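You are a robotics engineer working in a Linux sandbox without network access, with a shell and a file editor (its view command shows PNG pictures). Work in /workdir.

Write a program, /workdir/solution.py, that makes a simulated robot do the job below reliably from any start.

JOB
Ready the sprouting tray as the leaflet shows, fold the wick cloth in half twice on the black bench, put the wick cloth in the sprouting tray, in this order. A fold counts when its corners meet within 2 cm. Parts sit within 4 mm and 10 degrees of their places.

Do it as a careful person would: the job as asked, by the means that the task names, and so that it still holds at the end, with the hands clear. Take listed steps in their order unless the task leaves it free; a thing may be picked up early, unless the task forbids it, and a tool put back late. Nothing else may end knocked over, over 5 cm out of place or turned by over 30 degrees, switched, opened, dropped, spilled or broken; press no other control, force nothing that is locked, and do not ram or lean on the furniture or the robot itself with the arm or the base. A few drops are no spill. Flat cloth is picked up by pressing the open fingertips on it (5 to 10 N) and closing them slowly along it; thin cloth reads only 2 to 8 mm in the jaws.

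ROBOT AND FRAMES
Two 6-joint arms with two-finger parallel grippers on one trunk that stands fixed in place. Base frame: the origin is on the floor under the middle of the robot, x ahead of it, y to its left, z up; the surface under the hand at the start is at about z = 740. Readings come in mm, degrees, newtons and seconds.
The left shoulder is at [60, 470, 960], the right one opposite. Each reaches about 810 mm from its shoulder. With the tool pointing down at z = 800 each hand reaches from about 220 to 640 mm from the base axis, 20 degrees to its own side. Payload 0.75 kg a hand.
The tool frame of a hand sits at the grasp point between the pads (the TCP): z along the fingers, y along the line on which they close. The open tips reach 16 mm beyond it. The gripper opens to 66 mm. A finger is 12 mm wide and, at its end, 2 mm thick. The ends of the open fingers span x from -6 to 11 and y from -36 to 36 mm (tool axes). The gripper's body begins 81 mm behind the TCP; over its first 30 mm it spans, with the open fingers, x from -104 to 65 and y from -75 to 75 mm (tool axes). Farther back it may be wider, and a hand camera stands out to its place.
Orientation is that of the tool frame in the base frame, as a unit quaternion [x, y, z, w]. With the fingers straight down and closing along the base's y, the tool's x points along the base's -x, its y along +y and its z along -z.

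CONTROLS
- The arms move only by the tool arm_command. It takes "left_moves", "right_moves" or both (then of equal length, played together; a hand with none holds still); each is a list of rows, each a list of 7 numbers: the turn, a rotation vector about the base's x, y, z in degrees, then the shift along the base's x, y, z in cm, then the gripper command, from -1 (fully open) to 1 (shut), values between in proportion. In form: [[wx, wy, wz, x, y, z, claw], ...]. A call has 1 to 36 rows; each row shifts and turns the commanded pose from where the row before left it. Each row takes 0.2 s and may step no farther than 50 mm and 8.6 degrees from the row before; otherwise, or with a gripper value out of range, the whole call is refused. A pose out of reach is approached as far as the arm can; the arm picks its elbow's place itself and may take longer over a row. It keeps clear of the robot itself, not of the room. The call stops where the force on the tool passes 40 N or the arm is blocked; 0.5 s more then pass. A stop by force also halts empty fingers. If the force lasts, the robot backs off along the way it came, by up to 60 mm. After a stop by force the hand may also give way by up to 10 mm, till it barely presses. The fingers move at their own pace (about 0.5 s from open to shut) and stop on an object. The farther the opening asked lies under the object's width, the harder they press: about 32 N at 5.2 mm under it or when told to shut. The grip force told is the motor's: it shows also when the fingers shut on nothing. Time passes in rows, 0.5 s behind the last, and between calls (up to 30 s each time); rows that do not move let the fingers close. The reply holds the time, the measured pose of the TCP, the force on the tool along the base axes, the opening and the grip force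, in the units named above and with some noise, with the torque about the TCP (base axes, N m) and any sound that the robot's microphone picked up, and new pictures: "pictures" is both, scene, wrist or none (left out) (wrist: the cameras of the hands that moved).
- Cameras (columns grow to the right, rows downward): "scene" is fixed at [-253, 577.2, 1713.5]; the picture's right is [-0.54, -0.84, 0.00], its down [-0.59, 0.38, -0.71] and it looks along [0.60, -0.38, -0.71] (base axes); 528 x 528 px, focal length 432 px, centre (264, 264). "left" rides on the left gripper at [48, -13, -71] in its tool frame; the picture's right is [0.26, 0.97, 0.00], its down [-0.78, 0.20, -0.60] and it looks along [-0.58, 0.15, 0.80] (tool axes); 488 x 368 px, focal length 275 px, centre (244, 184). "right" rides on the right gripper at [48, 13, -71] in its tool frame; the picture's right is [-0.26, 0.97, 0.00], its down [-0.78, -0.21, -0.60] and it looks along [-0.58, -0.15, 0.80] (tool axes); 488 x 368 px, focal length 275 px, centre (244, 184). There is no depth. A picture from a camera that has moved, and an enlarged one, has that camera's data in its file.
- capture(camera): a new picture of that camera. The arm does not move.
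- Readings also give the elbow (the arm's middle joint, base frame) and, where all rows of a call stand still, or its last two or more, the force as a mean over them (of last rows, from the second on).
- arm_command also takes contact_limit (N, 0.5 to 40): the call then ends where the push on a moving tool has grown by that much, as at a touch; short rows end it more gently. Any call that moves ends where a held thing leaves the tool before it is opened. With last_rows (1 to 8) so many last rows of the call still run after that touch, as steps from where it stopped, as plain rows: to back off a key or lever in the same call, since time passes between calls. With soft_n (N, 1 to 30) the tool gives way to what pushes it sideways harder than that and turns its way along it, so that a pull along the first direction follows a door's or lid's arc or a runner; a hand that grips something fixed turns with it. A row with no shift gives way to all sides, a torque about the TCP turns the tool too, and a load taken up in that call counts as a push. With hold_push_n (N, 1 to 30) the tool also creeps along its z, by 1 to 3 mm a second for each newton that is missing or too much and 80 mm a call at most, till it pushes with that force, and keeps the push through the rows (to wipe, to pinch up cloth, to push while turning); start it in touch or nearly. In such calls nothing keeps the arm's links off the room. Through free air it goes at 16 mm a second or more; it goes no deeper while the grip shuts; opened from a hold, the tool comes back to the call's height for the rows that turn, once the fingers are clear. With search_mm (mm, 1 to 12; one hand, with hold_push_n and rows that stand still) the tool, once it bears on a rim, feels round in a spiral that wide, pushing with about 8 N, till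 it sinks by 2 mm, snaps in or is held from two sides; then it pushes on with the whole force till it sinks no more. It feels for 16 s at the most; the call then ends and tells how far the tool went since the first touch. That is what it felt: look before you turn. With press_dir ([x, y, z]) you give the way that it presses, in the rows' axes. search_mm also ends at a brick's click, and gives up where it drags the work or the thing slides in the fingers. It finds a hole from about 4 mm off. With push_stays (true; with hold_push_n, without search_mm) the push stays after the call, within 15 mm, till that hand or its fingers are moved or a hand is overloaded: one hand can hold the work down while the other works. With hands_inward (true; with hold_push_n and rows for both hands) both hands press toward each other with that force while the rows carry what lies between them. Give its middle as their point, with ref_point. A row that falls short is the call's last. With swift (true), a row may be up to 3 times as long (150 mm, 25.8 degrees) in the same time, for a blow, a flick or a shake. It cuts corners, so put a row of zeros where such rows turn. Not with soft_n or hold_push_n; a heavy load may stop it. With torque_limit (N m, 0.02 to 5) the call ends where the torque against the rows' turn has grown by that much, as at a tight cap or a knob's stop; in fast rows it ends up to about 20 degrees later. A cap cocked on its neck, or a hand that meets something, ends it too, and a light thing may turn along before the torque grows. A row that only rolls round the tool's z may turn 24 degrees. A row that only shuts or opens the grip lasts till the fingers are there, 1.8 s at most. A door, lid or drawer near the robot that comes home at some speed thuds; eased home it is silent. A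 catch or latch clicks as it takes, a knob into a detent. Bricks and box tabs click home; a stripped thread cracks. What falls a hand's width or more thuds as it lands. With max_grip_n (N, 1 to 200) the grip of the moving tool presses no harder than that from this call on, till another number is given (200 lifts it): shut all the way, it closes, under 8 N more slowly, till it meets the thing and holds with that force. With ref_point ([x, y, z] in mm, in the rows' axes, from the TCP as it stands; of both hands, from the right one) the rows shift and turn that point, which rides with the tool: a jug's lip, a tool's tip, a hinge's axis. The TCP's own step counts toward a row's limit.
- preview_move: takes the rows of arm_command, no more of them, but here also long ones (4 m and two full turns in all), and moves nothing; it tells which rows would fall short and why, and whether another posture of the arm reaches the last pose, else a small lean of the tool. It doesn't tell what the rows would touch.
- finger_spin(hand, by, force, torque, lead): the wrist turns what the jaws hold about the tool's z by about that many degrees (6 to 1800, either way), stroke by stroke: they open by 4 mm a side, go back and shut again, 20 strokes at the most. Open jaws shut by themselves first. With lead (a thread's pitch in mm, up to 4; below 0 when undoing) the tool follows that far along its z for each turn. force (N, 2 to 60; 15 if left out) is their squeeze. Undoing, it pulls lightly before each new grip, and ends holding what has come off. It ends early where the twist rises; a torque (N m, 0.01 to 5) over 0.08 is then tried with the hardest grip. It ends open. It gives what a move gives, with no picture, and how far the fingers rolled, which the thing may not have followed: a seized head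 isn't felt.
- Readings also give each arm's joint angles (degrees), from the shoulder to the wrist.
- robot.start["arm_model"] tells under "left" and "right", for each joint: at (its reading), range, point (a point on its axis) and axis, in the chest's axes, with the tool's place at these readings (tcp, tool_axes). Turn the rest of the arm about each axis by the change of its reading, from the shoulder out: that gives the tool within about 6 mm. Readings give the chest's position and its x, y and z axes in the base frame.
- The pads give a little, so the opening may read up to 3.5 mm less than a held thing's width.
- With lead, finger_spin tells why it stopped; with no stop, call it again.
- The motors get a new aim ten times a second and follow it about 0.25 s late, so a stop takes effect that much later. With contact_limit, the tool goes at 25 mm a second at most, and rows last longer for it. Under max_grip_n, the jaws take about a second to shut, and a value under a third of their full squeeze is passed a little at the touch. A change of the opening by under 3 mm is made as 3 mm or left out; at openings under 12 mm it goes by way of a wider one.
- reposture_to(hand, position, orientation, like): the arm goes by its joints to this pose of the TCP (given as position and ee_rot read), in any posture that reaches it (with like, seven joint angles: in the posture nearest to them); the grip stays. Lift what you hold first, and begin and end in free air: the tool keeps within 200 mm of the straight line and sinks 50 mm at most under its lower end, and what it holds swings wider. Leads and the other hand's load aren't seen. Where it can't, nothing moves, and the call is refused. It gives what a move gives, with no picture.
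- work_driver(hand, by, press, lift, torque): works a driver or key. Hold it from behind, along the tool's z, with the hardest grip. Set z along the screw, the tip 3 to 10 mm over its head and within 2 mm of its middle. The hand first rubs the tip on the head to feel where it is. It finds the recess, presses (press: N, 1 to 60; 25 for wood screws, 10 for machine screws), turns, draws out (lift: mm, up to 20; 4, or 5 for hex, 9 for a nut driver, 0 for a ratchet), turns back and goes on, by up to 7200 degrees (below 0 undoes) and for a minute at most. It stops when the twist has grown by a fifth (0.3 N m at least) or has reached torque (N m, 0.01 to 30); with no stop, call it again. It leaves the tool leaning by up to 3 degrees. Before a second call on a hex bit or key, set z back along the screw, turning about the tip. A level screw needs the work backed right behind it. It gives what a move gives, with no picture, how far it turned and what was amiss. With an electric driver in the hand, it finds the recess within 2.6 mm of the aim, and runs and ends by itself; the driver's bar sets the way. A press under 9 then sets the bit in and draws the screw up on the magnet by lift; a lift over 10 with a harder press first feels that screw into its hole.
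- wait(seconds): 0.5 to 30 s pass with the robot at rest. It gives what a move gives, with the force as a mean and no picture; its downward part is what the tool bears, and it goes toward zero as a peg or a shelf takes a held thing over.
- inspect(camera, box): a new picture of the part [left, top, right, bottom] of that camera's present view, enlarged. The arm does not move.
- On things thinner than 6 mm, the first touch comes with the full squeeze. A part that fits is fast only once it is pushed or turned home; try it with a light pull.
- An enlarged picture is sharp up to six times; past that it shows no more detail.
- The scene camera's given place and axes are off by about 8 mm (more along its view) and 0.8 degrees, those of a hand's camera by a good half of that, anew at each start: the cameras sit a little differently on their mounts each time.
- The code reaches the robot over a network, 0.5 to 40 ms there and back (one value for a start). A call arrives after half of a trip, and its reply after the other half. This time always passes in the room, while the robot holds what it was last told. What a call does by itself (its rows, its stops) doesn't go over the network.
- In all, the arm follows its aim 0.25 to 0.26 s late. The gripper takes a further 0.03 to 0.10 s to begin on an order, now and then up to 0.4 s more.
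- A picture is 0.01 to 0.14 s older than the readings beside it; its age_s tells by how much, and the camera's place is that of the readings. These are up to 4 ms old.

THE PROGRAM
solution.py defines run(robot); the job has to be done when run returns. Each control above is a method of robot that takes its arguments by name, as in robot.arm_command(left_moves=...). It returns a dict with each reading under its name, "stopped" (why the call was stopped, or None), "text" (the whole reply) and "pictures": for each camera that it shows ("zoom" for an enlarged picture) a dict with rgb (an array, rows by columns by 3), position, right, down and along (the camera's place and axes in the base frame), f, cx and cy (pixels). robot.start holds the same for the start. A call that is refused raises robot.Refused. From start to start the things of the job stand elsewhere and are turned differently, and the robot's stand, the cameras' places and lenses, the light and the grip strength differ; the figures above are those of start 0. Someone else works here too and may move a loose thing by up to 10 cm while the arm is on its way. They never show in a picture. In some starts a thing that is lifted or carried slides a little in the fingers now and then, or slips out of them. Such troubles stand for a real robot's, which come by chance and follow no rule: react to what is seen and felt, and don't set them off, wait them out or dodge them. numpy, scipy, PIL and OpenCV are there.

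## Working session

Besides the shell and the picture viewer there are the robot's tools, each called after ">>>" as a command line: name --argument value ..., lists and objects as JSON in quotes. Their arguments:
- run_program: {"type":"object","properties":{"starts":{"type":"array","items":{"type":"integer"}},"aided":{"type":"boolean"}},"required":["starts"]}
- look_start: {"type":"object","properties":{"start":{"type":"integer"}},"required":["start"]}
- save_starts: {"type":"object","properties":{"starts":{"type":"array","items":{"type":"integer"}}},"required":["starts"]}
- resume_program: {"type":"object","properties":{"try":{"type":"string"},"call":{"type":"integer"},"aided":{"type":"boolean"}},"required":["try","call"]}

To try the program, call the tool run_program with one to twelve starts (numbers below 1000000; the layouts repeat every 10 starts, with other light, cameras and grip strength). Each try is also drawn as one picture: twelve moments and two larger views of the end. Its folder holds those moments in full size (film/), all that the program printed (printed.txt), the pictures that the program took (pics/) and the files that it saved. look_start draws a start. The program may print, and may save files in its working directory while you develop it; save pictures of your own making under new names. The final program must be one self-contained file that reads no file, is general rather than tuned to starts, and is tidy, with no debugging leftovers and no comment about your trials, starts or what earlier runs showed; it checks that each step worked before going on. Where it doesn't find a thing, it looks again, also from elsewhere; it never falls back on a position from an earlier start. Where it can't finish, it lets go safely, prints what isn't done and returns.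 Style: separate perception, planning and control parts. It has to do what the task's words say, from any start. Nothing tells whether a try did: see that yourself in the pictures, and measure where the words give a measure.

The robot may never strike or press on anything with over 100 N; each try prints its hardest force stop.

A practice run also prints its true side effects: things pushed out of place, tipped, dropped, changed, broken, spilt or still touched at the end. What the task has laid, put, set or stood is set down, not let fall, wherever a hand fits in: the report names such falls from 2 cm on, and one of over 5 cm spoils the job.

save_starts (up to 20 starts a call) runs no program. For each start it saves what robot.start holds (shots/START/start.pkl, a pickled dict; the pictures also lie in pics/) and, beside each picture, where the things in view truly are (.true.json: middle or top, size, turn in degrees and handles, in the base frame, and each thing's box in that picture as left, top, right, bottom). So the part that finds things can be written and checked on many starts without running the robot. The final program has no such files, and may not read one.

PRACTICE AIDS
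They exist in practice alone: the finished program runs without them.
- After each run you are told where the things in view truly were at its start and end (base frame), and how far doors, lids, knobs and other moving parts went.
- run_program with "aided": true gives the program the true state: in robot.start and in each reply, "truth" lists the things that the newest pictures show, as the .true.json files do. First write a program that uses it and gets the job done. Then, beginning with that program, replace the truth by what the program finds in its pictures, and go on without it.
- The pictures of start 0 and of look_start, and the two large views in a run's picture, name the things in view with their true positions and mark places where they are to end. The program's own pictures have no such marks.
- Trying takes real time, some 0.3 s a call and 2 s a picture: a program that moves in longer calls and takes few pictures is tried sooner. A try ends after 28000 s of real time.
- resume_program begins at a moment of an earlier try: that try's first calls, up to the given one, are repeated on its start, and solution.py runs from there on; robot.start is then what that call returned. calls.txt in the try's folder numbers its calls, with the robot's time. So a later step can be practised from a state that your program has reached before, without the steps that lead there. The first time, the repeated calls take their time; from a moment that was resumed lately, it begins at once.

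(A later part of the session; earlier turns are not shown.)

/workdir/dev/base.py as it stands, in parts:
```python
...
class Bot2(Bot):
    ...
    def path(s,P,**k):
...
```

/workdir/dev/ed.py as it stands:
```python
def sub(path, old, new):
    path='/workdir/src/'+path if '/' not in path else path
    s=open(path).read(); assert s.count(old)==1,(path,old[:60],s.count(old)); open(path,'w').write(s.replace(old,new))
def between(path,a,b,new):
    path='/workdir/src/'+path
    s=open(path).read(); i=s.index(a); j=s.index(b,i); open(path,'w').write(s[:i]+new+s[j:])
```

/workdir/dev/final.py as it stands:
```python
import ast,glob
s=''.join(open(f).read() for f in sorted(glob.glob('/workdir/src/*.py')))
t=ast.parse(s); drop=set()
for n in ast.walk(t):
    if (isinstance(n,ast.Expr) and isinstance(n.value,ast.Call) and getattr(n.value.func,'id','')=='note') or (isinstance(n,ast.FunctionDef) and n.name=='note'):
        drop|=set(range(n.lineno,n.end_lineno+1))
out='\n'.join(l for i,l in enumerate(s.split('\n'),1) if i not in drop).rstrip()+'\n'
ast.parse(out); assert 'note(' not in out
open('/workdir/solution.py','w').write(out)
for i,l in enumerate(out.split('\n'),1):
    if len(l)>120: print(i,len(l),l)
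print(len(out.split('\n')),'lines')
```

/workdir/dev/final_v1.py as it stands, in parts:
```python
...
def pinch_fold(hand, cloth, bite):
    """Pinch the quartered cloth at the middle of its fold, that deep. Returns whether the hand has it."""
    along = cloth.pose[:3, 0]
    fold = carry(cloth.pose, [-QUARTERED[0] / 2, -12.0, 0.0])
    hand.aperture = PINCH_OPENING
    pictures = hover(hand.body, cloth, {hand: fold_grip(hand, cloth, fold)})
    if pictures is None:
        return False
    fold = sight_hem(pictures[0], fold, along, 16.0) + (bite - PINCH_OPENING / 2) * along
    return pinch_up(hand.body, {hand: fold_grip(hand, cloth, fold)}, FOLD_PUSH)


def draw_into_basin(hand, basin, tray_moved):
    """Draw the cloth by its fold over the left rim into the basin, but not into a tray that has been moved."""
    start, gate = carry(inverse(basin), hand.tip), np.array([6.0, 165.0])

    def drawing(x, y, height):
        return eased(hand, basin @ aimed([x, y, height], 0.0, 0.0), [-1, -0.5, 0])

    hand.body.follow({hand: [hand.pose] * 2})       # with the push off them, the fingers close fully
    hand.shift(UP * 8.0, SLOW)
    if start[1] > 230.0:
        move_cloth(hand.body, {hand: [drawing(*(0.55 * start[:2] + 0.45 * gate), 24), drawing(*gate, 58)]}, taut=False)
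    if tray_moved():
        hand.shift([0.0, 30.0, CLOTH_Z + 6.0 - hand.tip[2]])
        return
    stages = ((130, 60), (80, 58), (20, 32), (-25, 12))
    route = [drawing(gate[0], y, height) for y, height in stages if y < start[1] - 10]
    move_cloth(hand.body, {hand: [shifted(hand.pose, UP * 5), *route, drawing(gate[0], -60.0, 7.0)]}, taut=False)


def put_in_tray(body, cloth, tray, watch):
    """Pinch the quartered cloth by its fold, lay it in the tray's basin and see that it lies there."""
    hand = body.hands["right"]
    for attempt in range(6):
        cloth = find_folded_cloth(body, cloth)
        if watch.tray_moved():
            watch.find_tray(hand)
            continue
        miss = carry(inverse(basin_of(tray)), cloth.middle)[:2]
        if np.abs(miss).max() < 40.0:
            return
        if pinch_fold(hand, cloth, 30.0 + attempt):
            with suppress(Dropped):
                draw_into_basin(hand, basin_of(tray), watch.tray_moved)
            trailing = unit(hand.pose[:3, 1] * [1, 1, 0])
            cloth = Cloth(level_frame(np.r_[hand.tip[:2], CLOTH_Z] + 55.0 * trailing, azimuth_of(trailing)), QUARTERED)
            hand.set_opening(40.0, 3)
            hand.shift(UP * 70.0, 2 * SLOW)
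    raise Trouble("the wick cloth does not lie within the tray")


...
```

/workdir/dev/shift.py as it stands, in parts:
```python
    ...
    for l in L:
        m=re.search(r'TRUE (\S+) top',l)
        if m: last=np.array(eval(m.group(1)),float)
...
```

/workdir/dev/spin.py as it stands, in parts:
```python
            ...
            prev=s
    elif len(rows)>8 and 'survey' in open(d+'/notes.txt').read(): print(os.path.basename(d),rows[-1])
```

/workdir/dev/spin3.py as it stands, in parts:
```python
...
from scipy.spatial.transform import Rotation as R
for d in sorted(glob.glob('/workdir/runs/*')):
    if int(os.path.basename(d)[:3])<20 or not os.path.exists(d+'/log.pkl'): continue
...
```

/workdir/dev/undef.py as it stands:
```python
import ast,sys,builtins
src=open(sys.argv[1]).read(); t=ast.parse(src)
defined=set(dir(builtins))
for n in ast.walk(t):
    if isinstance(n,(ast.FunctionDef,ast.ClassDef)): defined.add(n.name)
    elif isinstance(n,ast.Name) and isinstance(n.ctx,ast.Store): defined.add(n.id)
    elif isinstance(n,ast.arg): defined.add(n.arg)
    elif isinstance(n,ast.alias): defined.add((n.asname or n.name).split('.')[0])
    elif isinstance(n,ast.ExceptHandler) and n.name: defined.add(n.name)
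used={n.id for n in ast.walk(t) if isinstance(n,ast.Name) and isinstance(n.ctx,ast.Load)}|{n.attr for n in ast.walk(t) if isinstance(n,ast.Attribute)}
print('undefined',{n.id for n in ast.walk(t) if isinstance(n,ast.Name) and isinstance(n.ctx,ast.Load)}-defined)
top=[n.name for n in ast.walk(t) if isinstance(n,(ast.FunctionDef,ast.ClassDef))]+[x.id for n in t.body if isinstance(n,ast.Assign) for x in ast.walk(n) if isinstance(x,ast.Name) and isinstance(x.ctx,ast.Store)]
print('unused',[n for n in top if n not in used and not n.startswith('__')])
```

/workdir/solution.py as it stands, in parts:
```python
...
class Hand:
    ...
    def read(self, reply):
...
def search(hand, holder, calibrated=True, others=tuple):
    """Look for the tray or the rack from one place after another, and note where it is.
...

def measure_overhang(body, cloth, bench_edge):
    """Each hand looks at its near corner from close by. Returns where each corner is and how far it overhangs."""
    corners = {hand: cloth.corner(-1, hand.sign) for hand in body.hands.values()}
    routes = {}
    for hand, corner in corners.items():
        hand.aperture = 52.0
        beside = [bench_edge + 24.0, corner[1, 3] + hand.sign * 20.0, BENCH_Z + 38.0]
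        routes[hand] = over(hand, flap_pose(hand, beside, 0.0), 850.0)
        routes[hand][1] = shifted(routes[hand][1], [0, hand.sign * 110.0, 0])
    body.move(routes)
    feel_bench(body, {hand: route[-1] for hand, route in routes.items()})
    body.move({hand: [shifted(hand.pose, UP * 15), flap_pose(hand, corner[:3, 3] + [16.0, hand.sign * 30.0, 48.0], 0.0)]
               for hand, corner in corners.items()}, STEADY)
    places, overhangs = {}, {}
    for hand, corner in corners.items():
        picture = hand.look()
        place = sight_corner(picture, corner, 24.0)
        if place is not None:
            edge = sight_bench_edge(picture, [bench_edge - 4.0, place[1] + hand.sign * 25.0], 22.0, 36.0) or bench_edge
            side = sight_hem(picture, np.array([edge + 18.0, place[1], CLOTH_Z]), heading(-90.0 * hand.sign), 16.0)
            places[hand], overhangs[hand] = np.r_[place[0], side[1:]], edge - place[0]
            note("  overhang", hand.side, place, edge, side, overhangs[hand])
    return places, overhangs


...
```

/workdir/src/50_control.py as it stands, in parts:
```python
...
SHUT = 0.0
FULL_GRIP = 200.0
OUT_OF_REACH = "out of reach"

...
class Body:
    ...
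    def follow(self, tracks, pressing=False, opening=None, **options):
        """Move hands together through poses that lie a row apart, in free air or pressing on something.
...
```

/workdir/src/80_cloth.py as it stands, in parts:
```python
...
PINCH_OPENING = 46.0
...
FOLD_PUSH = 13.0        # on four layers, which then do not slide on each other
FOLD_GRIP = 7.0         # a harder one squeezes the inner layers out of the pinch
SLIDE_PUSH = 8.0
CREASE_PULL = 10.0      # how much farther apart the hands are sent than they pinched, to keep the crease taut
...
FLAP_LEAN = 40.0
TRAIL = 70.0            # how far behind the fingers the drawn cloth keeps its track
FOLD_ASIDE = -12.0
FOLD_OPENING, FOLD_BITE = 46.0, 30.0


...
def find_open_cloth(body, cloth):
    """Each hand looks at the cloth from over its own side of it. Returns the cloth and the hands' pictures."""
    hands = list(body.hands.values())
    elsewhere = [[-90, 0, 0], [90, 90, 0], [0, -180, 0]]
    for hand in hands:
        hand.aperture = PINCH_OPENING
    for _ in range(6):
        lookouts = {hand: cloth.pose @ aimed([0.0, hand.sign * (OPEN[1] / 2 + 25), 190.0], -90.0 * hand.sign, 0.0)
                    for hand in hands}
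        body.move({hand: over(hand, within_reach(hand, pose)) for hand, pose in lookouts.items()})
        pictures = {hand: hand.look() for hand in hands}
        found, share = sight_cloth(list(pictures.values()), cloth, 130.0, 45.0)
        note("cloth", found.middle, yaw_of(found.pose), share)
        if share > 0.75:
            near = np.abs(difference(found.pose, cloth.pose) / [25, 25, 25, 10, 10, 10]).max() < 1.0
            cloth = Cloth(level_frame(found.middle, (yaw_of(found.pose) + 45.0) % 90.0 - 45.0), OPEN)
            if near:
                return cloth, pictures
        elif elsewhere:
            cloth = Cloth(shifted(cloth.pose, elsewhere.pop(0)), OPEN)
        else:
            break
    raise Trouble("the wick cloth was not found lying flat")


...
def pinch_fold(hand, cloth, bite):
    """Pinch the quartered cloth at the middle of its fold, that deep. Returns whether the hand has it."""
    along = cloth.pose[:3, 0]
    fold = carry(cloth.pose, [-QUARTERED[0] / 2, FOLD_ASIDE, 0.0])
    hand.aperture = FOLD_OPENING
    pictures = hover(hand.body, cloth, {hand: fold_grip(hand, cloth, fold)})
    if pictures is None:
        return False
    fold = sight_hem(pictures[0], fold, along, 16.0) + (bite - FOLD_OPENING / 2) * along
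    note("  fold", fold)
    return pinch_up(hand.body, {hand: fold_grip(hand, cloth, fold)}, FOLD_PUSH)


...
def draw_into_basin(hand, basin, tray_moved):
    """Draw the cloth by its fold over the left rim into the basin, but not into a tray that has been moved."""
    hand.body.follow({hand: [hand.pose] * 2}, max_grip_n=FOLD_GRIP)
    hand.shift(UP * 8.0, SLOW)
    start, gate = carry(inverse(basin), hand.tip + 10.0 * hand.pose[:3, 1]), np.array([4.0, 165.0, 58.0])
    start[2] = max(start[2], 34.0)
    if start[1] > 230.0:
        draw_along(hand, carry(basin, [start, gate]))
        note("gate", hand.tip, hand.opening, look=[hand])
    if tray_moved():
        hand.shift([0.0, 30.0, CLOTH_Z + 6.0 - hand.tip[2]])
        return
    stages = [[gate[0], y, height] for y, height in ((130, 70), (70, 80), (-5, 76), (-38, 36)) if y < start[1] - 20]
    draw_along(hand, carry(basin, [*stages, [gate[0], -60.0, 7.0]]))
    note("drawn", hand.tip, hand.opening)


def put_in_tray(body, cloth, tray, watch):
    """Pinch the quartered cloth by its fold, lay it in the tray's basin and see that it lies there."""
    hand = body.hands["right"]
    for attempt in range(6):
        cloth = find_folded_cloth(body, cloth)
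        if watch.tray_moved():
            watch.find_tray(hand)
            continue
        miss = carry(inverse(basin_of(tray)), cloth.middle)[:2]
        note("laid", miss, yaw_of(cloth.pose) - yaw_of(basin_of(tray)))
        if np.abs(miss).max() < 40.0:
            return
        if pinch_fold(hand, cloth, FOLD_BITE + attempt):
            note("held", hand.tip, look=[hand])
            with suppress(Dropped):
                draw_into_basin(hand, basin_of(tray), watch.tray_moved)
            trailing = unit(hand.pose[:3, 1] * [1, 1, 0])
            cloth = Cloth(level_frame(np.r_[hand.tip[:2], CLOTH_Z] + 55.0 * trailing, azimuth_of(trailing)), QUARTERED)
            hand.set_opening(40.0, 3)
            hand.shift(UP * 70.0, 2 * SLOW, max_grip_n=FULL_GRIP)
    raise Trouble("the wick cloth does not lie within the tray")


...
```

View /workdir/view/a.png

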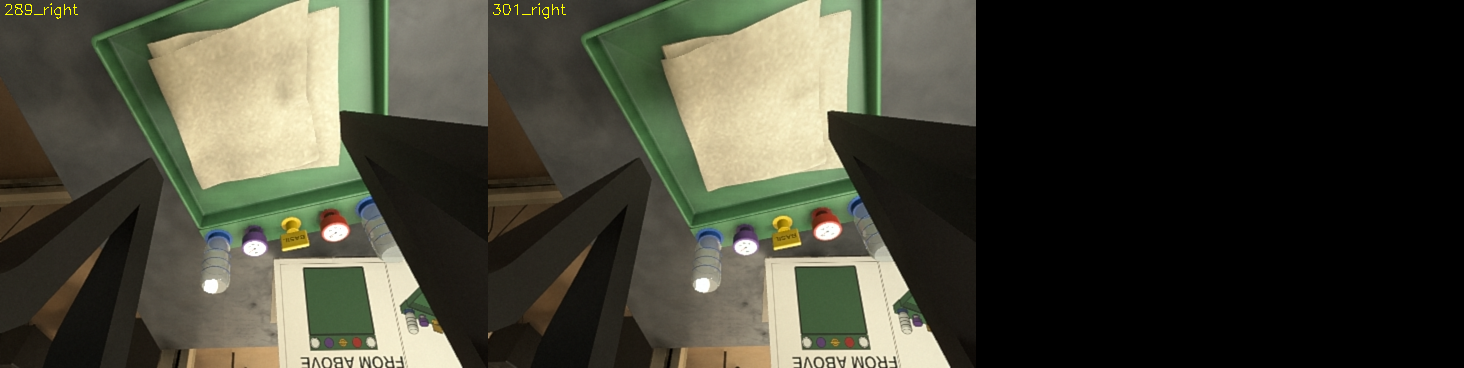

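```bash
cd /workdir && cat > dev/land.py <<'E'
import re,sys,glob,os,numpy as np
np.set_printoptions(precision=0,suppress=True,linewidth=200)
for d in sorted(glob.glob('/workdir/runs/*')):
    if int(os.path.basename(d)[:3])<int(sys.argv[1]) or not os.path.exists(d+'/notes.txt'): continue
    L=open(d+'/notes.txt').read().split('\n')
    if not any('] landed' in l for l in L): continue
    src=open(d+'/solution.py').read()
    print(os.path.basename(d), re.findall(r'beyond, aside = (.*)',src))
    on=False
    for l in L:
        m=re.search(r'TRUE (\S+) top',l)
        if m: last=np.array(eval(m.group(1)),float)
        if '== second' in l: on=True
        if '== done second' in l: on=False
        if not on: continue
        if 'overhang left' in l: print('   ',l[l.index('overhang'):], 'true near',last[0],last[3], 'far', last[1],last[2])
        if re.search(r'\]   corner|\] closed',l): print('   ',l[l.index(']')+1:][:110].replace('array',''), last[0],last[3],last[1],last[2])
        m=re.search(r'\] (landed|opened|backed) (.*)',l)
        if m:
            b=(last[1]+last[2])/2; b[2]=740
            print('    %-7s c0-base %s c3-base %s  c1-c2 %s'%(m.group(1),last[0]-b,last[3]-b,(last[1]-last[2])[:2]), m.group(2).replace('array','')[:64] if m.group(1)=='landed' else '')
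E
python3 dev/land.py 93
```

```text
093_start8 ['{left: 6.0, right: 9.0}, {left: 4.0, right: 11.0}']
    overhang left [236.   46.1 741.5] 267.00 [285.   41.9 741.5] 31.00 true near [237.  43. 723.] [240.  41. 731.] far [535.  38. 741.] [540.  38. 741.]
     closed (([242.7,  19.2, 736.6]), 1.9) (([251.3, -81.1, 742.7]), 1.9) [236.  25. 743.] [238.  31. 751.] [533.  39. 741.] [538.  38. 741.]
       corner [535.8  29.7 741.5] [534.1  39.7 741.5] [478.  10. 843.] [475.  20. 849.] [528.  41. 741.] [532.  42. 742.]
       corner [ 541.8 -100.8  741.5] [ 549.5 -111.   741.5] [478.  10. 843.] [475.  20. 849.] [528.  41. 741.] [532.  42. 742.]
       corner [534.1  39.7 741.5] None [526.  24. 803.] [521.  34. 808.] [528.  41. 741.] [532.  42. 742.]
       corner [ 549.5 -111.   741.5] None [527.  24. 803.] [521.  34. 808.] [528.  41. 741.] [532.  42. 742.]
    landed  c0-base [  6. -16.  29.] c3-base [ 1. -6. 34.]  c1-c2 [-4. -1.] (([531. ,  19.3, 760.4]), ([531.8,  21.4, 760. ])) (([550.7, -68
    opened  c0-base [19. -4. 21.] c3-base [14.  4. 25.]  c1-c2 [-4. -1.] 
    backed  c0-base [20.  2.  2.] c3-base [22.  8.  1.]  c1-c2 [-4. -1.] 
094_start16 ['{left: 2.0, right: 5.0}, {left: 4.0, right: 12.0}']
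    overhang left [239.3  73.3 741.5] 267.50 [285.5  70.3 741.5] 28.20 true near [238.  70. 733.] [246.  72. 736.] far [539.  48. 741.] [546.  49. 742.]
     closed (([245.7,  47.6, 739.8]), 1.7) (([255.5, -49.8, 740.9]), 2.1) [241.  57. 749.] [246.  60. 756.] [534.  51. 741.] [543.  51. 741.]
       corner [537.8  40.8 741.5] [531.   59.8 741.5] [479.  29. 848.] [467.  44. 846.] [522.  56. 741.] [530.  58. 741.]
       corner [534.9 -78.7 741.5] [558.6 -87.4 741.5] [480.  28. 848.] [467.  44. 846.] [522.  56. 741.] [530.  58. 741.]
    landed  c0-base [ -3. -14.  29.] c3-base [-18.  -1.  27.]  c1-c2 [-8. -2.] (([519.6,  38.7, 757.6]), ([522.7,  42.6, 763. ])) (([548. , -44
    opened  c0-base [ -1. -11.  29.] c3-base [-12.   2.  26.]  c1-c2 [-8. -2.] 
    backed  c0-base [ 4. 10.  8.] c3-base [ 2. 12.  4.]  c1-c2 [-7. -3.] 
095_start9 ['{left: 2.0, right: 5.0}, {left: -3.0, right: 12.0}']
    overhang left [238.5  61.1 741.5] 266.00 [284.   59.6 741.5] 27.54 true near [239.  62. 735.] [246.  64. 738.] far [540.  45. 741.] [547.  47. 742.]
     closed (([247. ,  36.2, 738.1]), 1.8) (([256.4, -58.4, 743.3]), 2.0) [242.  52. 750.] [247.  55. 756.] [536.  47. 741.] [544.  48. 741.]
       corner [537.3  33.5 741.5] [536.5  46.4 741.5] [480.  22. 854.] [469.  35. 853.] [530.  50. 741.] [538.  52. 741.]
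       corner [541.2 -89.9 741.5] [543.2 -99.3 741.5] [480.  22. 854.] [469.  35. 853.] [530.  50. 741.] [538.  52. 741.]
    landed  c0-base [ -5. -18.  34.] c3-base [-19.  -7.  33.]  c1-c2 [-8. -2.] (([520.7,  18.9, 756.5]), ([525.8,  21.7, 763. ])) (([531. , -61
    opened  c0-base [  4. -13.  28.] c3-base [-9. -7. 27.]  c1-c2 [-8. -2.] 
    backed  c0-base [ 5. -4. 13.] c3-base [-10.   4.   3.]  c1-c2 [-8. -1.] 
100_start1 ['{left: 2.0, right: 5.0}, {left: -3.0, right: 12.0}']
    overhang left [239.4  51.6 741.5] 260.00 [278.   47.2 741.5] 20.59 true near [245.  53. 739.] [250.  50. 740.] far [548.  38. 741.] [552.  38. 742.]
    overhang left [231.7  43.  741.5] 260.00 [278.   36.7 741.5] 28.29 true near [238.  42. 735.] [243.  38. 737.] far [540.  40. 741.] [545.  40. 742.]
    overhang left [229.8  28.8 741.5] 259.50 [277.5  25.6 741.5] 29.73 true near [239.  30. 724.] [241.  26. 729.] far [533.  37. 741.] [538.  38. 742.]
     closed (([240. ,   3.5, 737.9]), 8.9) (([247.6, -97. , 746.9]), 2.4) [249.   4. 739.] [238.  21. 755.] [531.  36. 741.] [535.  36. 742.]
       corner [529.8  26.6 741.5] [523.2  32.5 741.5] [470.   4. 832.] [474.  18. 856.] [525.  39. 741.] [529.  40. 742.]
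       corner [ 538.3 -106.1  741.5] [ 536.5 -117.9  741.5] [470.   4. 832.] [474.  18. 856.] [525.  39. 741.] [529.  40. 742.]
    landed  c0-base [-11. -30.  14.] c3-base [ -8. -12.  35.]  c1-c2 [-4. -1.] (([512.7,   4.2, 757.5]), ([515.1,   7.4, 763. ])) (([532.9, -85
    opened  c0-base [ -1. -32.  21.] c3-base [-2. -6. 32.]  c1-c2 [-4. -1.] 
    backed  c0-base [  8. -28.  17.] c3-base [15. -2.  8.]  c1-c2 [-4. -1.] 
101_start2 ['{left: 2.0, right: 5.0}, {left: -3.0, right: 12.0}']
    overhang left [243.3  54.5 741.5] 269.00 [287.   48.  741.5] 25.74 true near [244.  55. 718.] [242.  49. 726.] far [534.  34. 741.] [539.  33. 741.]
     closed (([253.3,  25. , 741.3]), 1.5) (([251.7, -76.9, 746. ]), 7.0) [237.  50. 723.] [242.  26. 741.] [534.  35. 741.] [535.  35. 742.]
       corner [542.   20.2 741.5] None [418. -94. 770.] [477.  -4. 839.] [527.  40. 741.] [528.  41. 742.]
       corner [ 540.4 -124.8  741.5] [ 557.1 -112.1  741.5] [418. -94. 770.] [477.  -4. 839.] [527.  40. 741.] [528.  41. 742.]
    landed  c0-base [ -68. -127.   23.] c3-base [  0. -54.  17.]  c1-c2 [-1.  0.] (([524.6,  -5.7, 755.2]), ([529.5,  -3.8, 763. ])) (([553.7, -78
    opened  c0-base [ -70. -121.   10.] c3-base [  8. -50.  18.]  c1-c2 [-1.  0.] 
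    backed  c0-base [ -64. -116.    5.] c3-base [ 35. -41.   3.]  c1-c2 [0. 0.] 
102_start2 ['{left: 2.0, right: 5.0}, {left: -3.0, right: 12.0}']
    overhang left [245.1  55.9 741.5] 269.00 [287.   52.7 741.5] 23.95 true near [241.  55. 722.] [242.  53. 733.] far [537.  35. 741.] [542.  36. 742.]
     closed (([251.3,  27.7, 746.4]), 1.8) (([252.6, -74.4, 742.7]), 8.5) [235.  37. 754.] [243.  42. 762.] [536.  35. 741.] [540.  37. 742.]
       corner [543.2  19.7 741.5] None [484.  -2. 848.] [478.  10. 851.] [524.  39. 741.] [528.  41. 742.]
       corner [ 540.4 -125.1  741.5] [ 554.6 -113.2  741.5] [484.  -2. 848.] [478.  10. 851.] [524.  39. 741.] [528.  41. 742.]
    landed  c0-base [ 10. -46.  24.] c3-base [  2. -35.  27.]  c1-c2 [-5. -2.] (([528.2,  -6.5, 751.9]), ([533.3,  -6.5, 763. ])) (([550.7, -82
    opened  c0-base [ 14. -52.  25.] c3-base [ 12. -36.  27.]  c1-c2 [-5. -2.] 
    backed  c0-base [ 21. -24.  19.] c3-base [ 19. -14.  25.]  c1-c2 [-4. -3.] 
103_start2 ['{left: 2.0, right: 5.0}, {left: -3.0, right: 12.0}']
    overhang left [244.2  55.  741.5] 269.50 [287.5  49.7 741.5] 25.26 true near [241.  54. 736.] [245.  50. 738.] far [542.  34. 741.] [547.  33. 741.]
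     closed (([253.4,  25.4, 744. ]), 1.7) (([256.8, -77.1, 747.4]), 1.7) [247.  40. 763.] [249.  39. 763.] [536.  35. 741.] [541.  34. 741.]
       corner [540.2  32.4 741.5] [539.2  39.3 741.5] [476.  15. 857.] [470.  21. 853.] [532.  39. 741.] [536.  38. 741.]
       corner [ 547.8 -113.   741.5] [ 550.4 -115.2  741.5] [476.  15. 857.] [470.  21. 853.] [532.  39. 741.] [536.  38. 741.]
    landed  c0-base [ -7. -18.  35.] c3-base [-15. -14.  31.]  c1-c2 [-4.  1.] (([522.4,   8.9, 755.7]), ([527.4,  13.9, 763. ])) (([546.8, -74
    opened  c0-base [-3. -7. 31.] c3-base [-6. -8. 28.]  c1-c2 [-4.  0.] 
    backed  c0-base [-1.  5. 13.] c3-base [5. 5. 4.]  c1-c2 [-4.  0.] 
104_start14 ['{left: 2.0, right: 5.0}, {left: -10.0, right: 5.0}']
    overhang left [235.5  29.9 741.5] 266.00 [284.   29.3 741.5] 30.51 true near [235.  27. 733.] [242.  24. 736.] far [538.  36. 741.] [543.  34. 741.]
    overhang left [241.3  40.5 741.5] 266.50 [284.5  39.2 741.5] 25.19 true near [241.  40. 738.] [247.  37. 740.] far [539.  35. 741.] [544.  33. 741.]
    overhang left [244.7  49.8 741.5] 266.50 [284.5  46.5 741.5] 21.77 true near [244.  49. 739.] [250.  46. 740.] far [542.  34. 741.] [547.  32. 741.]
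    overhang left [245.9  59.7 741.5] 266.50 [284.5  54.9 741.5] 20.64 true near [246.  59. 738.] [252.  56. 740.] far [544.  31. 741.] [549.  29. 741.]
     closed (([252.7,  30.7, 742.2]), 1.7) (([256.9, -68.5, 747. ]), 2.0) [243.  44. 757.] [248.  44. 758.] [537.  33. 741.] [543.  32. 741.]
       corner [541.9  29.3 741.5] [533.   37.8 741.5] [486.   6. 858.] [479.  13. 854.] [527.  37. 741.] [533.  37. 741.]
       corner [ 546.1 -115.8  741.5] [ 551.8 -112.2  741.5] [486.   6. 858.] [479.  13. 854.] [527.  37. 741.] [533.  37. 741.]
    landed  c0-base [ -1. -25.  38.] c3-base [-10. -19.  34.]  c1-c2 [-6.  0.] (([520.8,   2.8, 758. ]), ([521.7,   5.6, 763. ])) (([546.1, -81
    opened  c0-base [  4. -12.  43.] c3-base [ -8. -12.  36.]  c1-c2 [-5.  1.] 
    backed  c0-base [20.  4.  1.] c3-base [21. -2.  1.]  c1-c2 [-6.  1.] 
105_start15 ['{left: -6.0, right: -4.0}, {left: -10.0, right: 5.0}']
    overhang left [254.6  64.  741.5] 268.00 [286.   60.5 741.5] 13.40 true near [253.  66. 740.] [259.  64. 742.] far [552.  26. 741.] [559.  24. 741.]
    overhang left [241.1  43.  741.5] 267.00 [285.   42.5 741.5] 25.91 true near [240.  45. 737.] [246.  43. 739.] far [542.  30. 741.] [548.  30. 742.]
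     closed (([252.4,  18.2, 745.1]), 1.8) (([258.7, -76.8, 747.3]), 1.8) [245.  36. 762.] [249.  35. 764.] [541.  30. 741.] [547.  30. 742.]
       corner [537.1  29.8 741.5] [539.4  32.7 741.5] [469.   5. 860.] [460.  14. 855.] [532.  33. 741.] [538.  34. 742.]
       corner [ 551.3 -115.9  741.5] [ 559.2 -112.8  741.5] [468.   5. 860.] [460.  14. 855.] [532.  33. 741.] [538.  34. 742.]
    landed  c0-base [-14. -24.  39.] c3-base [-24. -18.  36.]  c1-c2 [-5. -2.] (([516.6,  -3.5, 758.9]), ([518.7,   0.2, 763. ])) (([545.8, -77
    opened  c0-base [ -4. -18.  39.] c3-base [-16. -16.  33.]  c1-c2 [-5. -2.] 
    backed  c0-base [ 4. -4.  7.] c3-base [-8. -4.  5.]  c1-c2 [-5. -1.] 
106_start26 ['{left: -6.0, right: -4.0}, {left: -10.0, right: 5.0}']
    overhang left [246.4  85.9 741.5] 266.50 [284.5  84.1 741.5] 20.09 true near [245.  85. 739.] [252.  85. 740.] far [547.  55. 741.] [553.  55. 742.]
     closed (([250.3,  62.1, 744.6]), 1.9) (([257.5, -38. , 745.9]), 1.9) [245.  73. 755.] [252.  75. 760.] [530.  63. 741.] [540.  62. 741.]
       corner [542.4  58.2 741.5] [529.7  71.3 741.5] [478.  34. 852.] [463.  47. 844.] [520.  67. 741.] [529.  69. 741.]
       corner [544.8 -86.9 741.5] [553.8 -76.7 741.5] [478.  34. 852.] [463.  47. 844.] [520.  67. 741.] [529.  69. 741.]
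    landed  c0-base [ -8. -24.  31.] c3-base [-26. -14.  23.]  c1-c2 [-9. -2.] (([512.8,  38.9, 757.3]), ([514. ,  41.4, 763. ])) (([539.3, -42
    opened  c0-base [ -2. -18.  27.] c3-base [-20. -10.  19.]  c1-c2 [-9. -1.] 
    backed  c0-base [12. -8. 19.] c3-base [-8. -8.  3.]  c1-c2 [-9. -1.] 
107_start18 ['{left: -6.0, right: -4.0}, {left: -13.5, right: 13.5}']
    overhang left [250.   64.6 741.5] 267.50 [285.5  57.2 741.5] 17.51 true near [248.  63. 739.] [254.  58. 740.] far [549.  31. 741.] [554.  30. 741.]
     closed (([260.9,  33.6, 747.5]), 2.0) (([255.6, -69.1, 746.8]), 2.1) [253.  48. 764.] [257.  47. 764.] [542.  29. 741.] [547.  27. 741.]
       corner [546.   30.3 741.5] [539.1  33.3 741.5] [476.  11. 858.] [469.  17. 852.] [532.  35. 741.] [537.  34. 741.]
       corner [ 545.7 -114.8  741.5] [ 555.9 -115.1  741.5] [476.  11. 858.] [469.  17. 852.] [532.  35. 741.] [537.  34. 741.]
    landed  c0-base [ -8. -22.  35.] c3-base [-18. -18.  31.]  c1-c2 [-5. -1.] (([513.2,   0.7, 754.7]), ([515.9,  -0.1, 763. ])) (([547.6, -79
    opened  c0-base [-10. -12.  33.] c3-base [-12. -14.  28.]  c1-c2 [-5. -1.] 
    backed  c0-base [-5.  1.  4.] c3-base [-5. -5.  3.]  c1-c2 [-4.  0.] 
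```

```bash
cd /workdir/dev && python3 - <<'E'
from ed import sub, between
sub('80_cloth.py','((130, 70), (70, 80), (-5, 76), (-38, 36))','((130, 60), (80, 58), (20, 32), (-25, 12))')
sub('80_cloth.py','''FOLD_GRIP = 7.0         # a harder one squeezes the inner layers out of the pinch
''','')
sub('50_control.py','''FULL_GRIP = 200.0
''','')
sub('80_cloth.py',', max_grip_n=FULL_GRIP)',')')
sub('80_cloth.py','''    hand.body.follow({hand: [hand.pose] * 2}, max_grip_n=FOLD_GRIP)
''','''    hand.body.follow({hand: [hand.pose] * 2})       # with the push off them, the fingers close fully
''')
sub('80_cloth.py','''FOLD_ASIDE = -12.0
FOLD_OPENING, FOLD_BITE = 46.0, 30.0
''','')
sub('80_cloth.py','FOLD_ASIDE, 0.0]','-6.0, 0.0]')
sub('80_cloth.py','hand.aperture = FOLD_OPENING','hand.aperture = PINCH_OPENING')
sub('80_cloth.py','(bite - FOLD_OPENING / 2)','(bite - PINCH_OPENING / 2)')
sub('80_cloth.py','FOLD_BITE + attempt','30.0 + attempt')
sub('80_cloth.py','TRAIL = 70.0 ','TRAIL = 80.0 ')
E
cd .. && sed -n 1,16p src/80_cloth.py && sed -n '/^def fold_grip/,/^class Watch/p' src/80_cloth.py && python3 dev/final.py && python3 dev/undef.py solution.py && cp solution.py dev/final_v2.py && diff dev/final_v1.py solution.py | wc -l
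```

```text
# ============================================================================
# The job: folding the cloth and laying it in the tray
# ============================================================================

PINCH_OPENING = 46.0
PINCH_PUSH = 8.0
FOLD_PUSH = 13.0        # on four layers, which then do not slide on each other
SLIDE_PUSH = 8.0
CREASE_PULL = 10.0      # how much farther apart the hands are sent than they pinched, to keep the crease taut
CREASE_SAG = 5.0        # by which that pull lifts the left hand and lowers the right one
HOLDS_CLOTH = 0.5       # the least opening of jaws with cloth in them
OVERHANG = 22.0         # of the cloth over the bench's edge, where the fingers can take it by its faces
FLAP_LEAN = 40.0
TRAIL = 80.0            # how far behind the fingers the drawn cloth keeps its track


def fold_grip(hand, cloth, fold):
    """The pose in which a hand pinches the quartered cloth's fold: one fingertip beside it, the other on the layers."""
    azimuth = yaw_of(cloth.pose) - 90.0
    toward = heading(azimuth + 180.0 * (abs(wrap(azimuth - bearing(hand, fold))) < 90.0))
    return eased(hand, aimed(fold + 2.0 * UP, azimuth, 0.0), toward, 20.0)


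def pinch_fold(hand, cloth, bite):
    """Pinch the quartered cloth at the middle of its fold, that deep. Returns whether the hand has it."""
    along = cloth.pose[:3, 0]
    fold = carry(cloth.pose, [-QUARTERED[0] / 2, -6.0, 0.0])
    hand.aperture = PINCH_OPENING
    pictures = hover(hand.body, cloth, {hand: fold_grip(hand, cloth, fold)})
    if pictures is None:
        return False
    fold = sight_hem(pictures[0], fold, along, 16.0) + (bite - PINCH_OPENING / 2) * along
    note("  fold", fold)
    return pinch_up(hand.body, {hand: fold_grip(hand, cloth, fold)}, FOLD_PUSH)


def draw_along(hand, points):
    """Draw the held cloth through the points, and turn the hand as the cloth swings round behind it."""
    tail, poses = hand.tip + TRAIL * hand.pose[:3, 1], []
    for start, end in zip([hand.tip, *points], points):
        for point in np.linspace(start, end, 5)[1:]:
            behind = unit((tail - point) * [1, 1, 0])
            tail = point + TRAIL * behind
            poses.append(eased(hand, aimed(point, azimuth_of(behind) - 90.0, 0.0), [-1, -0.5, 0]))
    move_cloth(hand.body, {hand: poses}, taut=False, speed=2 * SLOW)


def draw_into_basin(hand, basin, tray_moved):
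    """Draw the cloth by its fold over the left rim into the basin, but not into a tray that has been moved."""
    hand.body.follow({hand: [hand.pose] * 2})       # with the push off them, the fingers close fully
    hand.shift(UP * 8.0, SLOW)
    start, gate = carry(inverse(basin), hand.tip + 10.0 * hand.pose[:3, 1]), np.array([4.0, 165.0, 58.0])
    start[2] = max(start[2], 34.0)
    if start[1] > 230.0:
        draw_along(hand, carry(basin, [start, gate]))
        note("gate", hand.tip, hand.opening, look=[hand])
    if tray_moved():
        hand.shift([0.0, 30.0, CLOTH_Z + 6.0 - hand.tip[2]])
        return
    stages = [[gate[0], y, height] for y, height in ((130, 60), (80, 58), (20, 32), (-25, 12)) if y < start[1] - 20]
    draw_along(hand, carry(basin, [*stages, [gate[0], -60.0, 7.0]]))
    note("drawn", hand.tip, hand.opening)


def put_in_tray(body, cloth, tray, watch):
    """Pinch the quartered cloth by its fold, lay it in the tray's basin and see that it lies there."""
    hand = body.hands["right"]
    for attempt in range(6):
        cloth = find_folded_cloth(body, cloth)
        if watch.tray_moved():
            watch.find_tray(hand)
            continue
        miss = carry(inverse(basin_of(tray)), cloth.middle)[:2]
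        note("laid", miss, yaw_of(cloth.pose) - yaw_of(basin_of(tray)))
        if np.abs(miss).max() < 40.0:
            return
        if pinch_fold(hand, cloth, 30.0 + attempt):
            note("held", hand.tip, look=[hand])
            with suppress(Dropped):
                draw_into_basin(hand, basin_of(tray), watch.tray_moved)
            trailing = unit(hand.pose[:3, 1] * [1, 1, 0])
            cloth = Cloth(level_frame(np.r_[hand.tip[:2], CLOTH_Z] + 55.0 * trailing, azimuth_of(trailing)), QUARTERED)
            hand.set_opening(40.0, 3)
            hand.shift(UP * 70.0, 2 * SLOW)
    raise Trouble("the wick cloth does not lie within the tray")


class Watch:
2160 lines
undefined set()
unused ['run']
48
```

```bash
cd /workdir && cmp solution.py dev/final_v2.py && wc -l solution.py && python3 dev/undef.py solution.py; ls | head -50; ls -d */ | tail -5
```

```text
2159 solution.py
undefined set()
unused ['run']
dev
pics
runs
shots
solution.py
src
start0
view
runs/
shots/
src/
start0/
view/
```

>>> run_program --starts '[32]'

```text
start 32: the program ran to its end; ended at 408 s after 253 calls; force stops 0; side effects: none; picture: runs/130_start32/film.png
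truly, at the start (base frame, mm): sprouting tray middle [506.0, -405.0, 753.0], turned -101.0 degrees; drip feeder middle [607.0, 220.0, 789.0], turned -91.0 degrees; dial thermometer middle [415.0, 224.0, 769.0], turned -91.0 degrees; name stake middle [511.0, 222.0, 774.0], turned -91.0 degrees; moisture meter middle [463.0, 223.0, 769.0], turned -91.0 degrees; drip feeder middle [559.0, 221.0, 789.0], turned -91.0 degrees; wick cloth middle [486.0, -56.0, 740.0], its own corners [[325.0, 97.0, 741.0], [333.0, -206.0, 741.0], [637.0, -203.0, 741.0], [629.0, 99.0, 741.0]], 100% lying open; black bench top [615.0, -95.0, 740.0], turned -90.0 degrees; sprouting tray top [485.0, -401.0, 744.0], turned -101.0 degrees; leaflet middle [778.0, -296.0, 873.0], turned -90.0 degrees; socket block middle [511.0, 222.0, 753.0], turned -91.0 degrees
truly, at the end (base frame, mm): sprouting tray middle [503.0, -406.0, 753.0], turned -101.0 degrees; drip feeder middle [628.0, -337.0, 789.0], turned -101.0 degrees; dial thermometer middle [619.0, -382.0, 769.0], turned -102.0 degrees; name stake middle [611.0, -427.0, 774.0], turned -100.0 degrees; moisture meter middle [602.0, -471.0, 769.0], turned -101.0 degrees; drip feeder middle [594.0, -517.0, 789.0], turned -101.0 degrees; wick cloth middle [495.0, -399.0, 748.0], its own corners [[434.0, -314.0, 745.0], [454.0, -303.0, 745.0], [455.0, -304.0, 746.0], [486.0, -307.0, 746.0]], 27% lying open; black bench top [615.0, -95.0, 740.0], turned -90.0 degrees; sprouting tray top [482.0, -402.0, 744.0], turned -101.0 degrees; socket block middle [512.0, 221.0, 753.0], turned -91.0 degrees; leaflet middle [778.0, -296.0, 873.0], turned -90.0 degrees
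```

View /workdir/runs/130_start32/film.png

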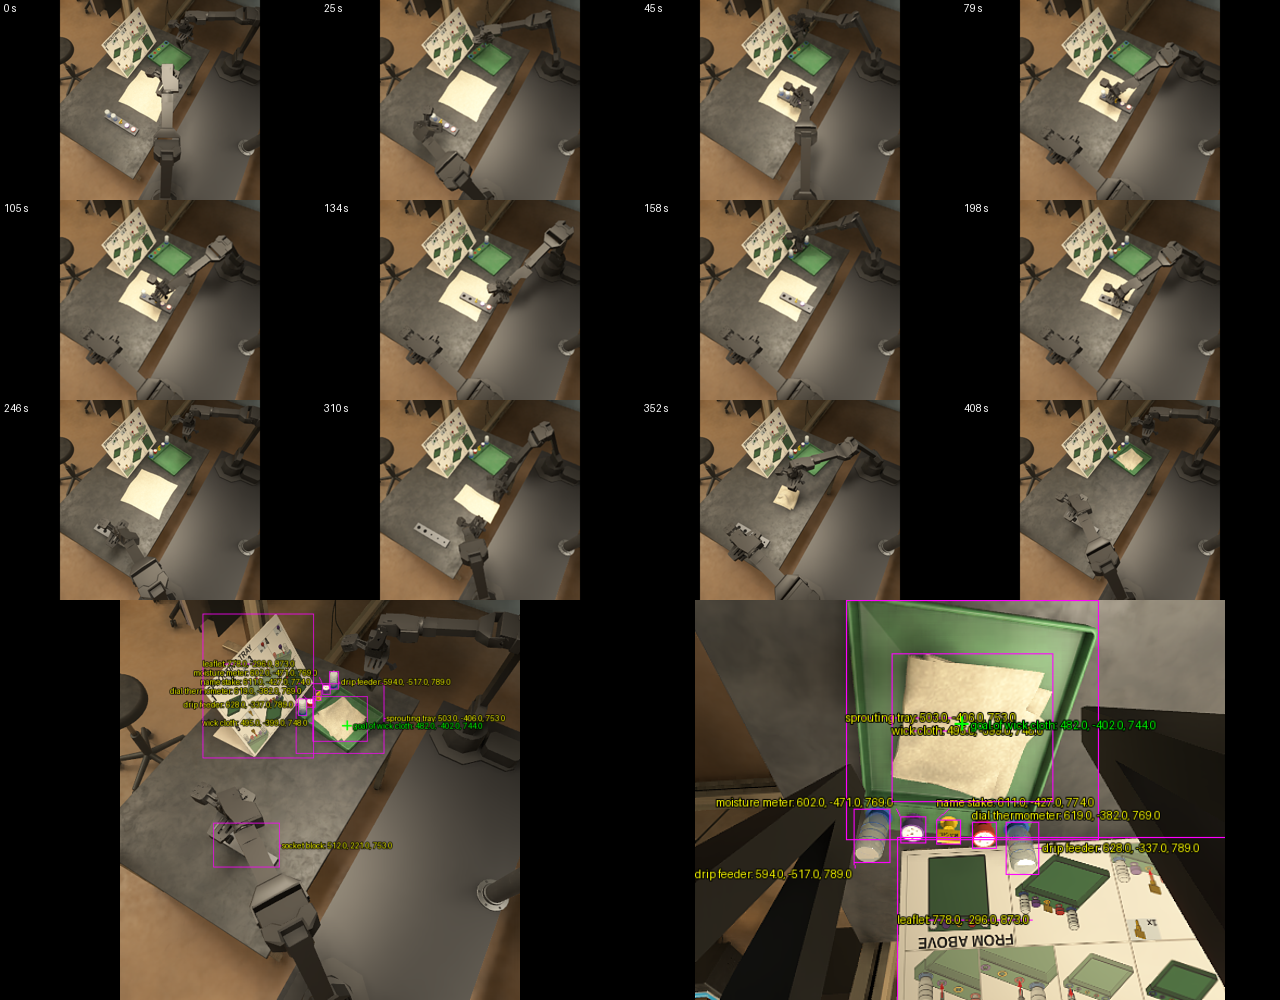

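```bash
cd /workdir && cat runs/130_start32/printed.txt; ls runs/130_start32/pics | tail -50; ls runs/130_start32/film; tail -90 runs/130_start32/calls.txt | cut -c1-150
```

```text
179_left.json
179_left.png
181_left.json
181_left.png
192_left.json
192_left.png
193_scene.json
193_scene.png
195_left.json
195_left.png
197_left.json
197_left.png
198_right.json
198_right.png
200_left.json
200_left.png
201_right.json
201_right.png
204_left.json
204_left.png
205_right.json
205_right.png
223_right.json
223_right.png
229_left.json
229_left.png
230_right.json
230_right.png
245_left.json
245_left.png
246_right.json
246_right.png
253_right.json
253_right.png
254_scene.json
254_scene.png
256_right.json
256_right.png
267_scene.json
267_scene.png
272_right.json
272_right.png
273_scene.json
273_scene.png
276_left.json
276_left.png
278_left.json
278_left.png
288_left.json
288_left.png
00_0s.png
01_25s.png
02_45s.png
03_79s.png
04_105s.png
05_134s.png
06_158s.png
07_198s.png
08_246s.png
09_310s.png
10_352s.png
11_408s.png
164 245.9 s capture
165 250.4 s arm_command
166 250.4 s capture
167 254.1 s arm_command
168 254.1 s capture
169 254.1 s capture
170 256.3 s arm_command
171 256.4 s capture
172 256.4 s capture
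173 260.0 s arm_command
174 260.0 s capture
175 260.0 s capture
176 262.1 s arm_command
177 262.8 s arm_command
178 264.2 s arm_command
179 265.1 s arm_command
180 272.1 s arm_command
181 278.4 s arm_command
182 282.2 s arm_command
183 283.1 s arm_command
184 285.5 s arm_command
185 287.7 s arm_command
186 288.7 s arm_command
187 294.2 s arm_command
188 295.1 s arm_command
189 297.1 s arm_command
190 304.0 s arm_command
191 304.1 s capture
192 308.1 s arm_command
193 310.2 s arm_command
194 311.2 s arm_command
195 313.0 s arm_command
196 313.0 s capture
197 313.2 s capture
198 313.4 s preview_move
199 313.4 s preview_move
200 313.4 s preview_move
201 313.5 s preview_move
202 313.5 s preview_move
203 313.6 s preview_move
204 316.6 s arm_command
205 318.9 s arm_command
206 320.3 s arm_command
207 321.7 s arm_command
208 326.0 s arm_command
209 334.2 s arm_command
210 337.4 s arm_command
211 337.4 s capture
212 337.7 s capture
213 340.3 s arm_command
214 341.2 s arm_command
215 343.6 s arm_command
216 345.8 s arm_command
217 352.1 s arm_command
218 352.1 s capture
219 352.2 s capture
220 356.0 s arm_command
221 356.0 s capture
222 358.0 s arm_command
223 358.7 s arm_command
224 360.1 s arm_command
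225 361.0 s arm_command
226 363.2 s arm_command
227 364.1 s arm_command
228 365.3 s arm_command
229 373.2 s arm_command
230 376.1 s arm_command
231 376.1 s capture
232 381.4 s arm_command
233 383.1 s arm_command
234 385.3 s arm_command
235 387.1 s arm_command
236 387.2 s capture
237 387.2 s capture
238 388.6 s arm_command
239 390.8 s arm_command
240 390.8 s capture
241 392.2 s arm_command
242 392.2 s capture
243 393.1 s arm_command
244 395.0 s arm_command
245 396.9 s arm_command
246 398.6 s arm_command
247 400.8 s arm_command
248 402.1 s arm_command
249 403.1 s arm_command
250 404.4 s arm_command
251 406.2 s arm_command
252 406.2 s capture
253 407.5 s arm_command
```

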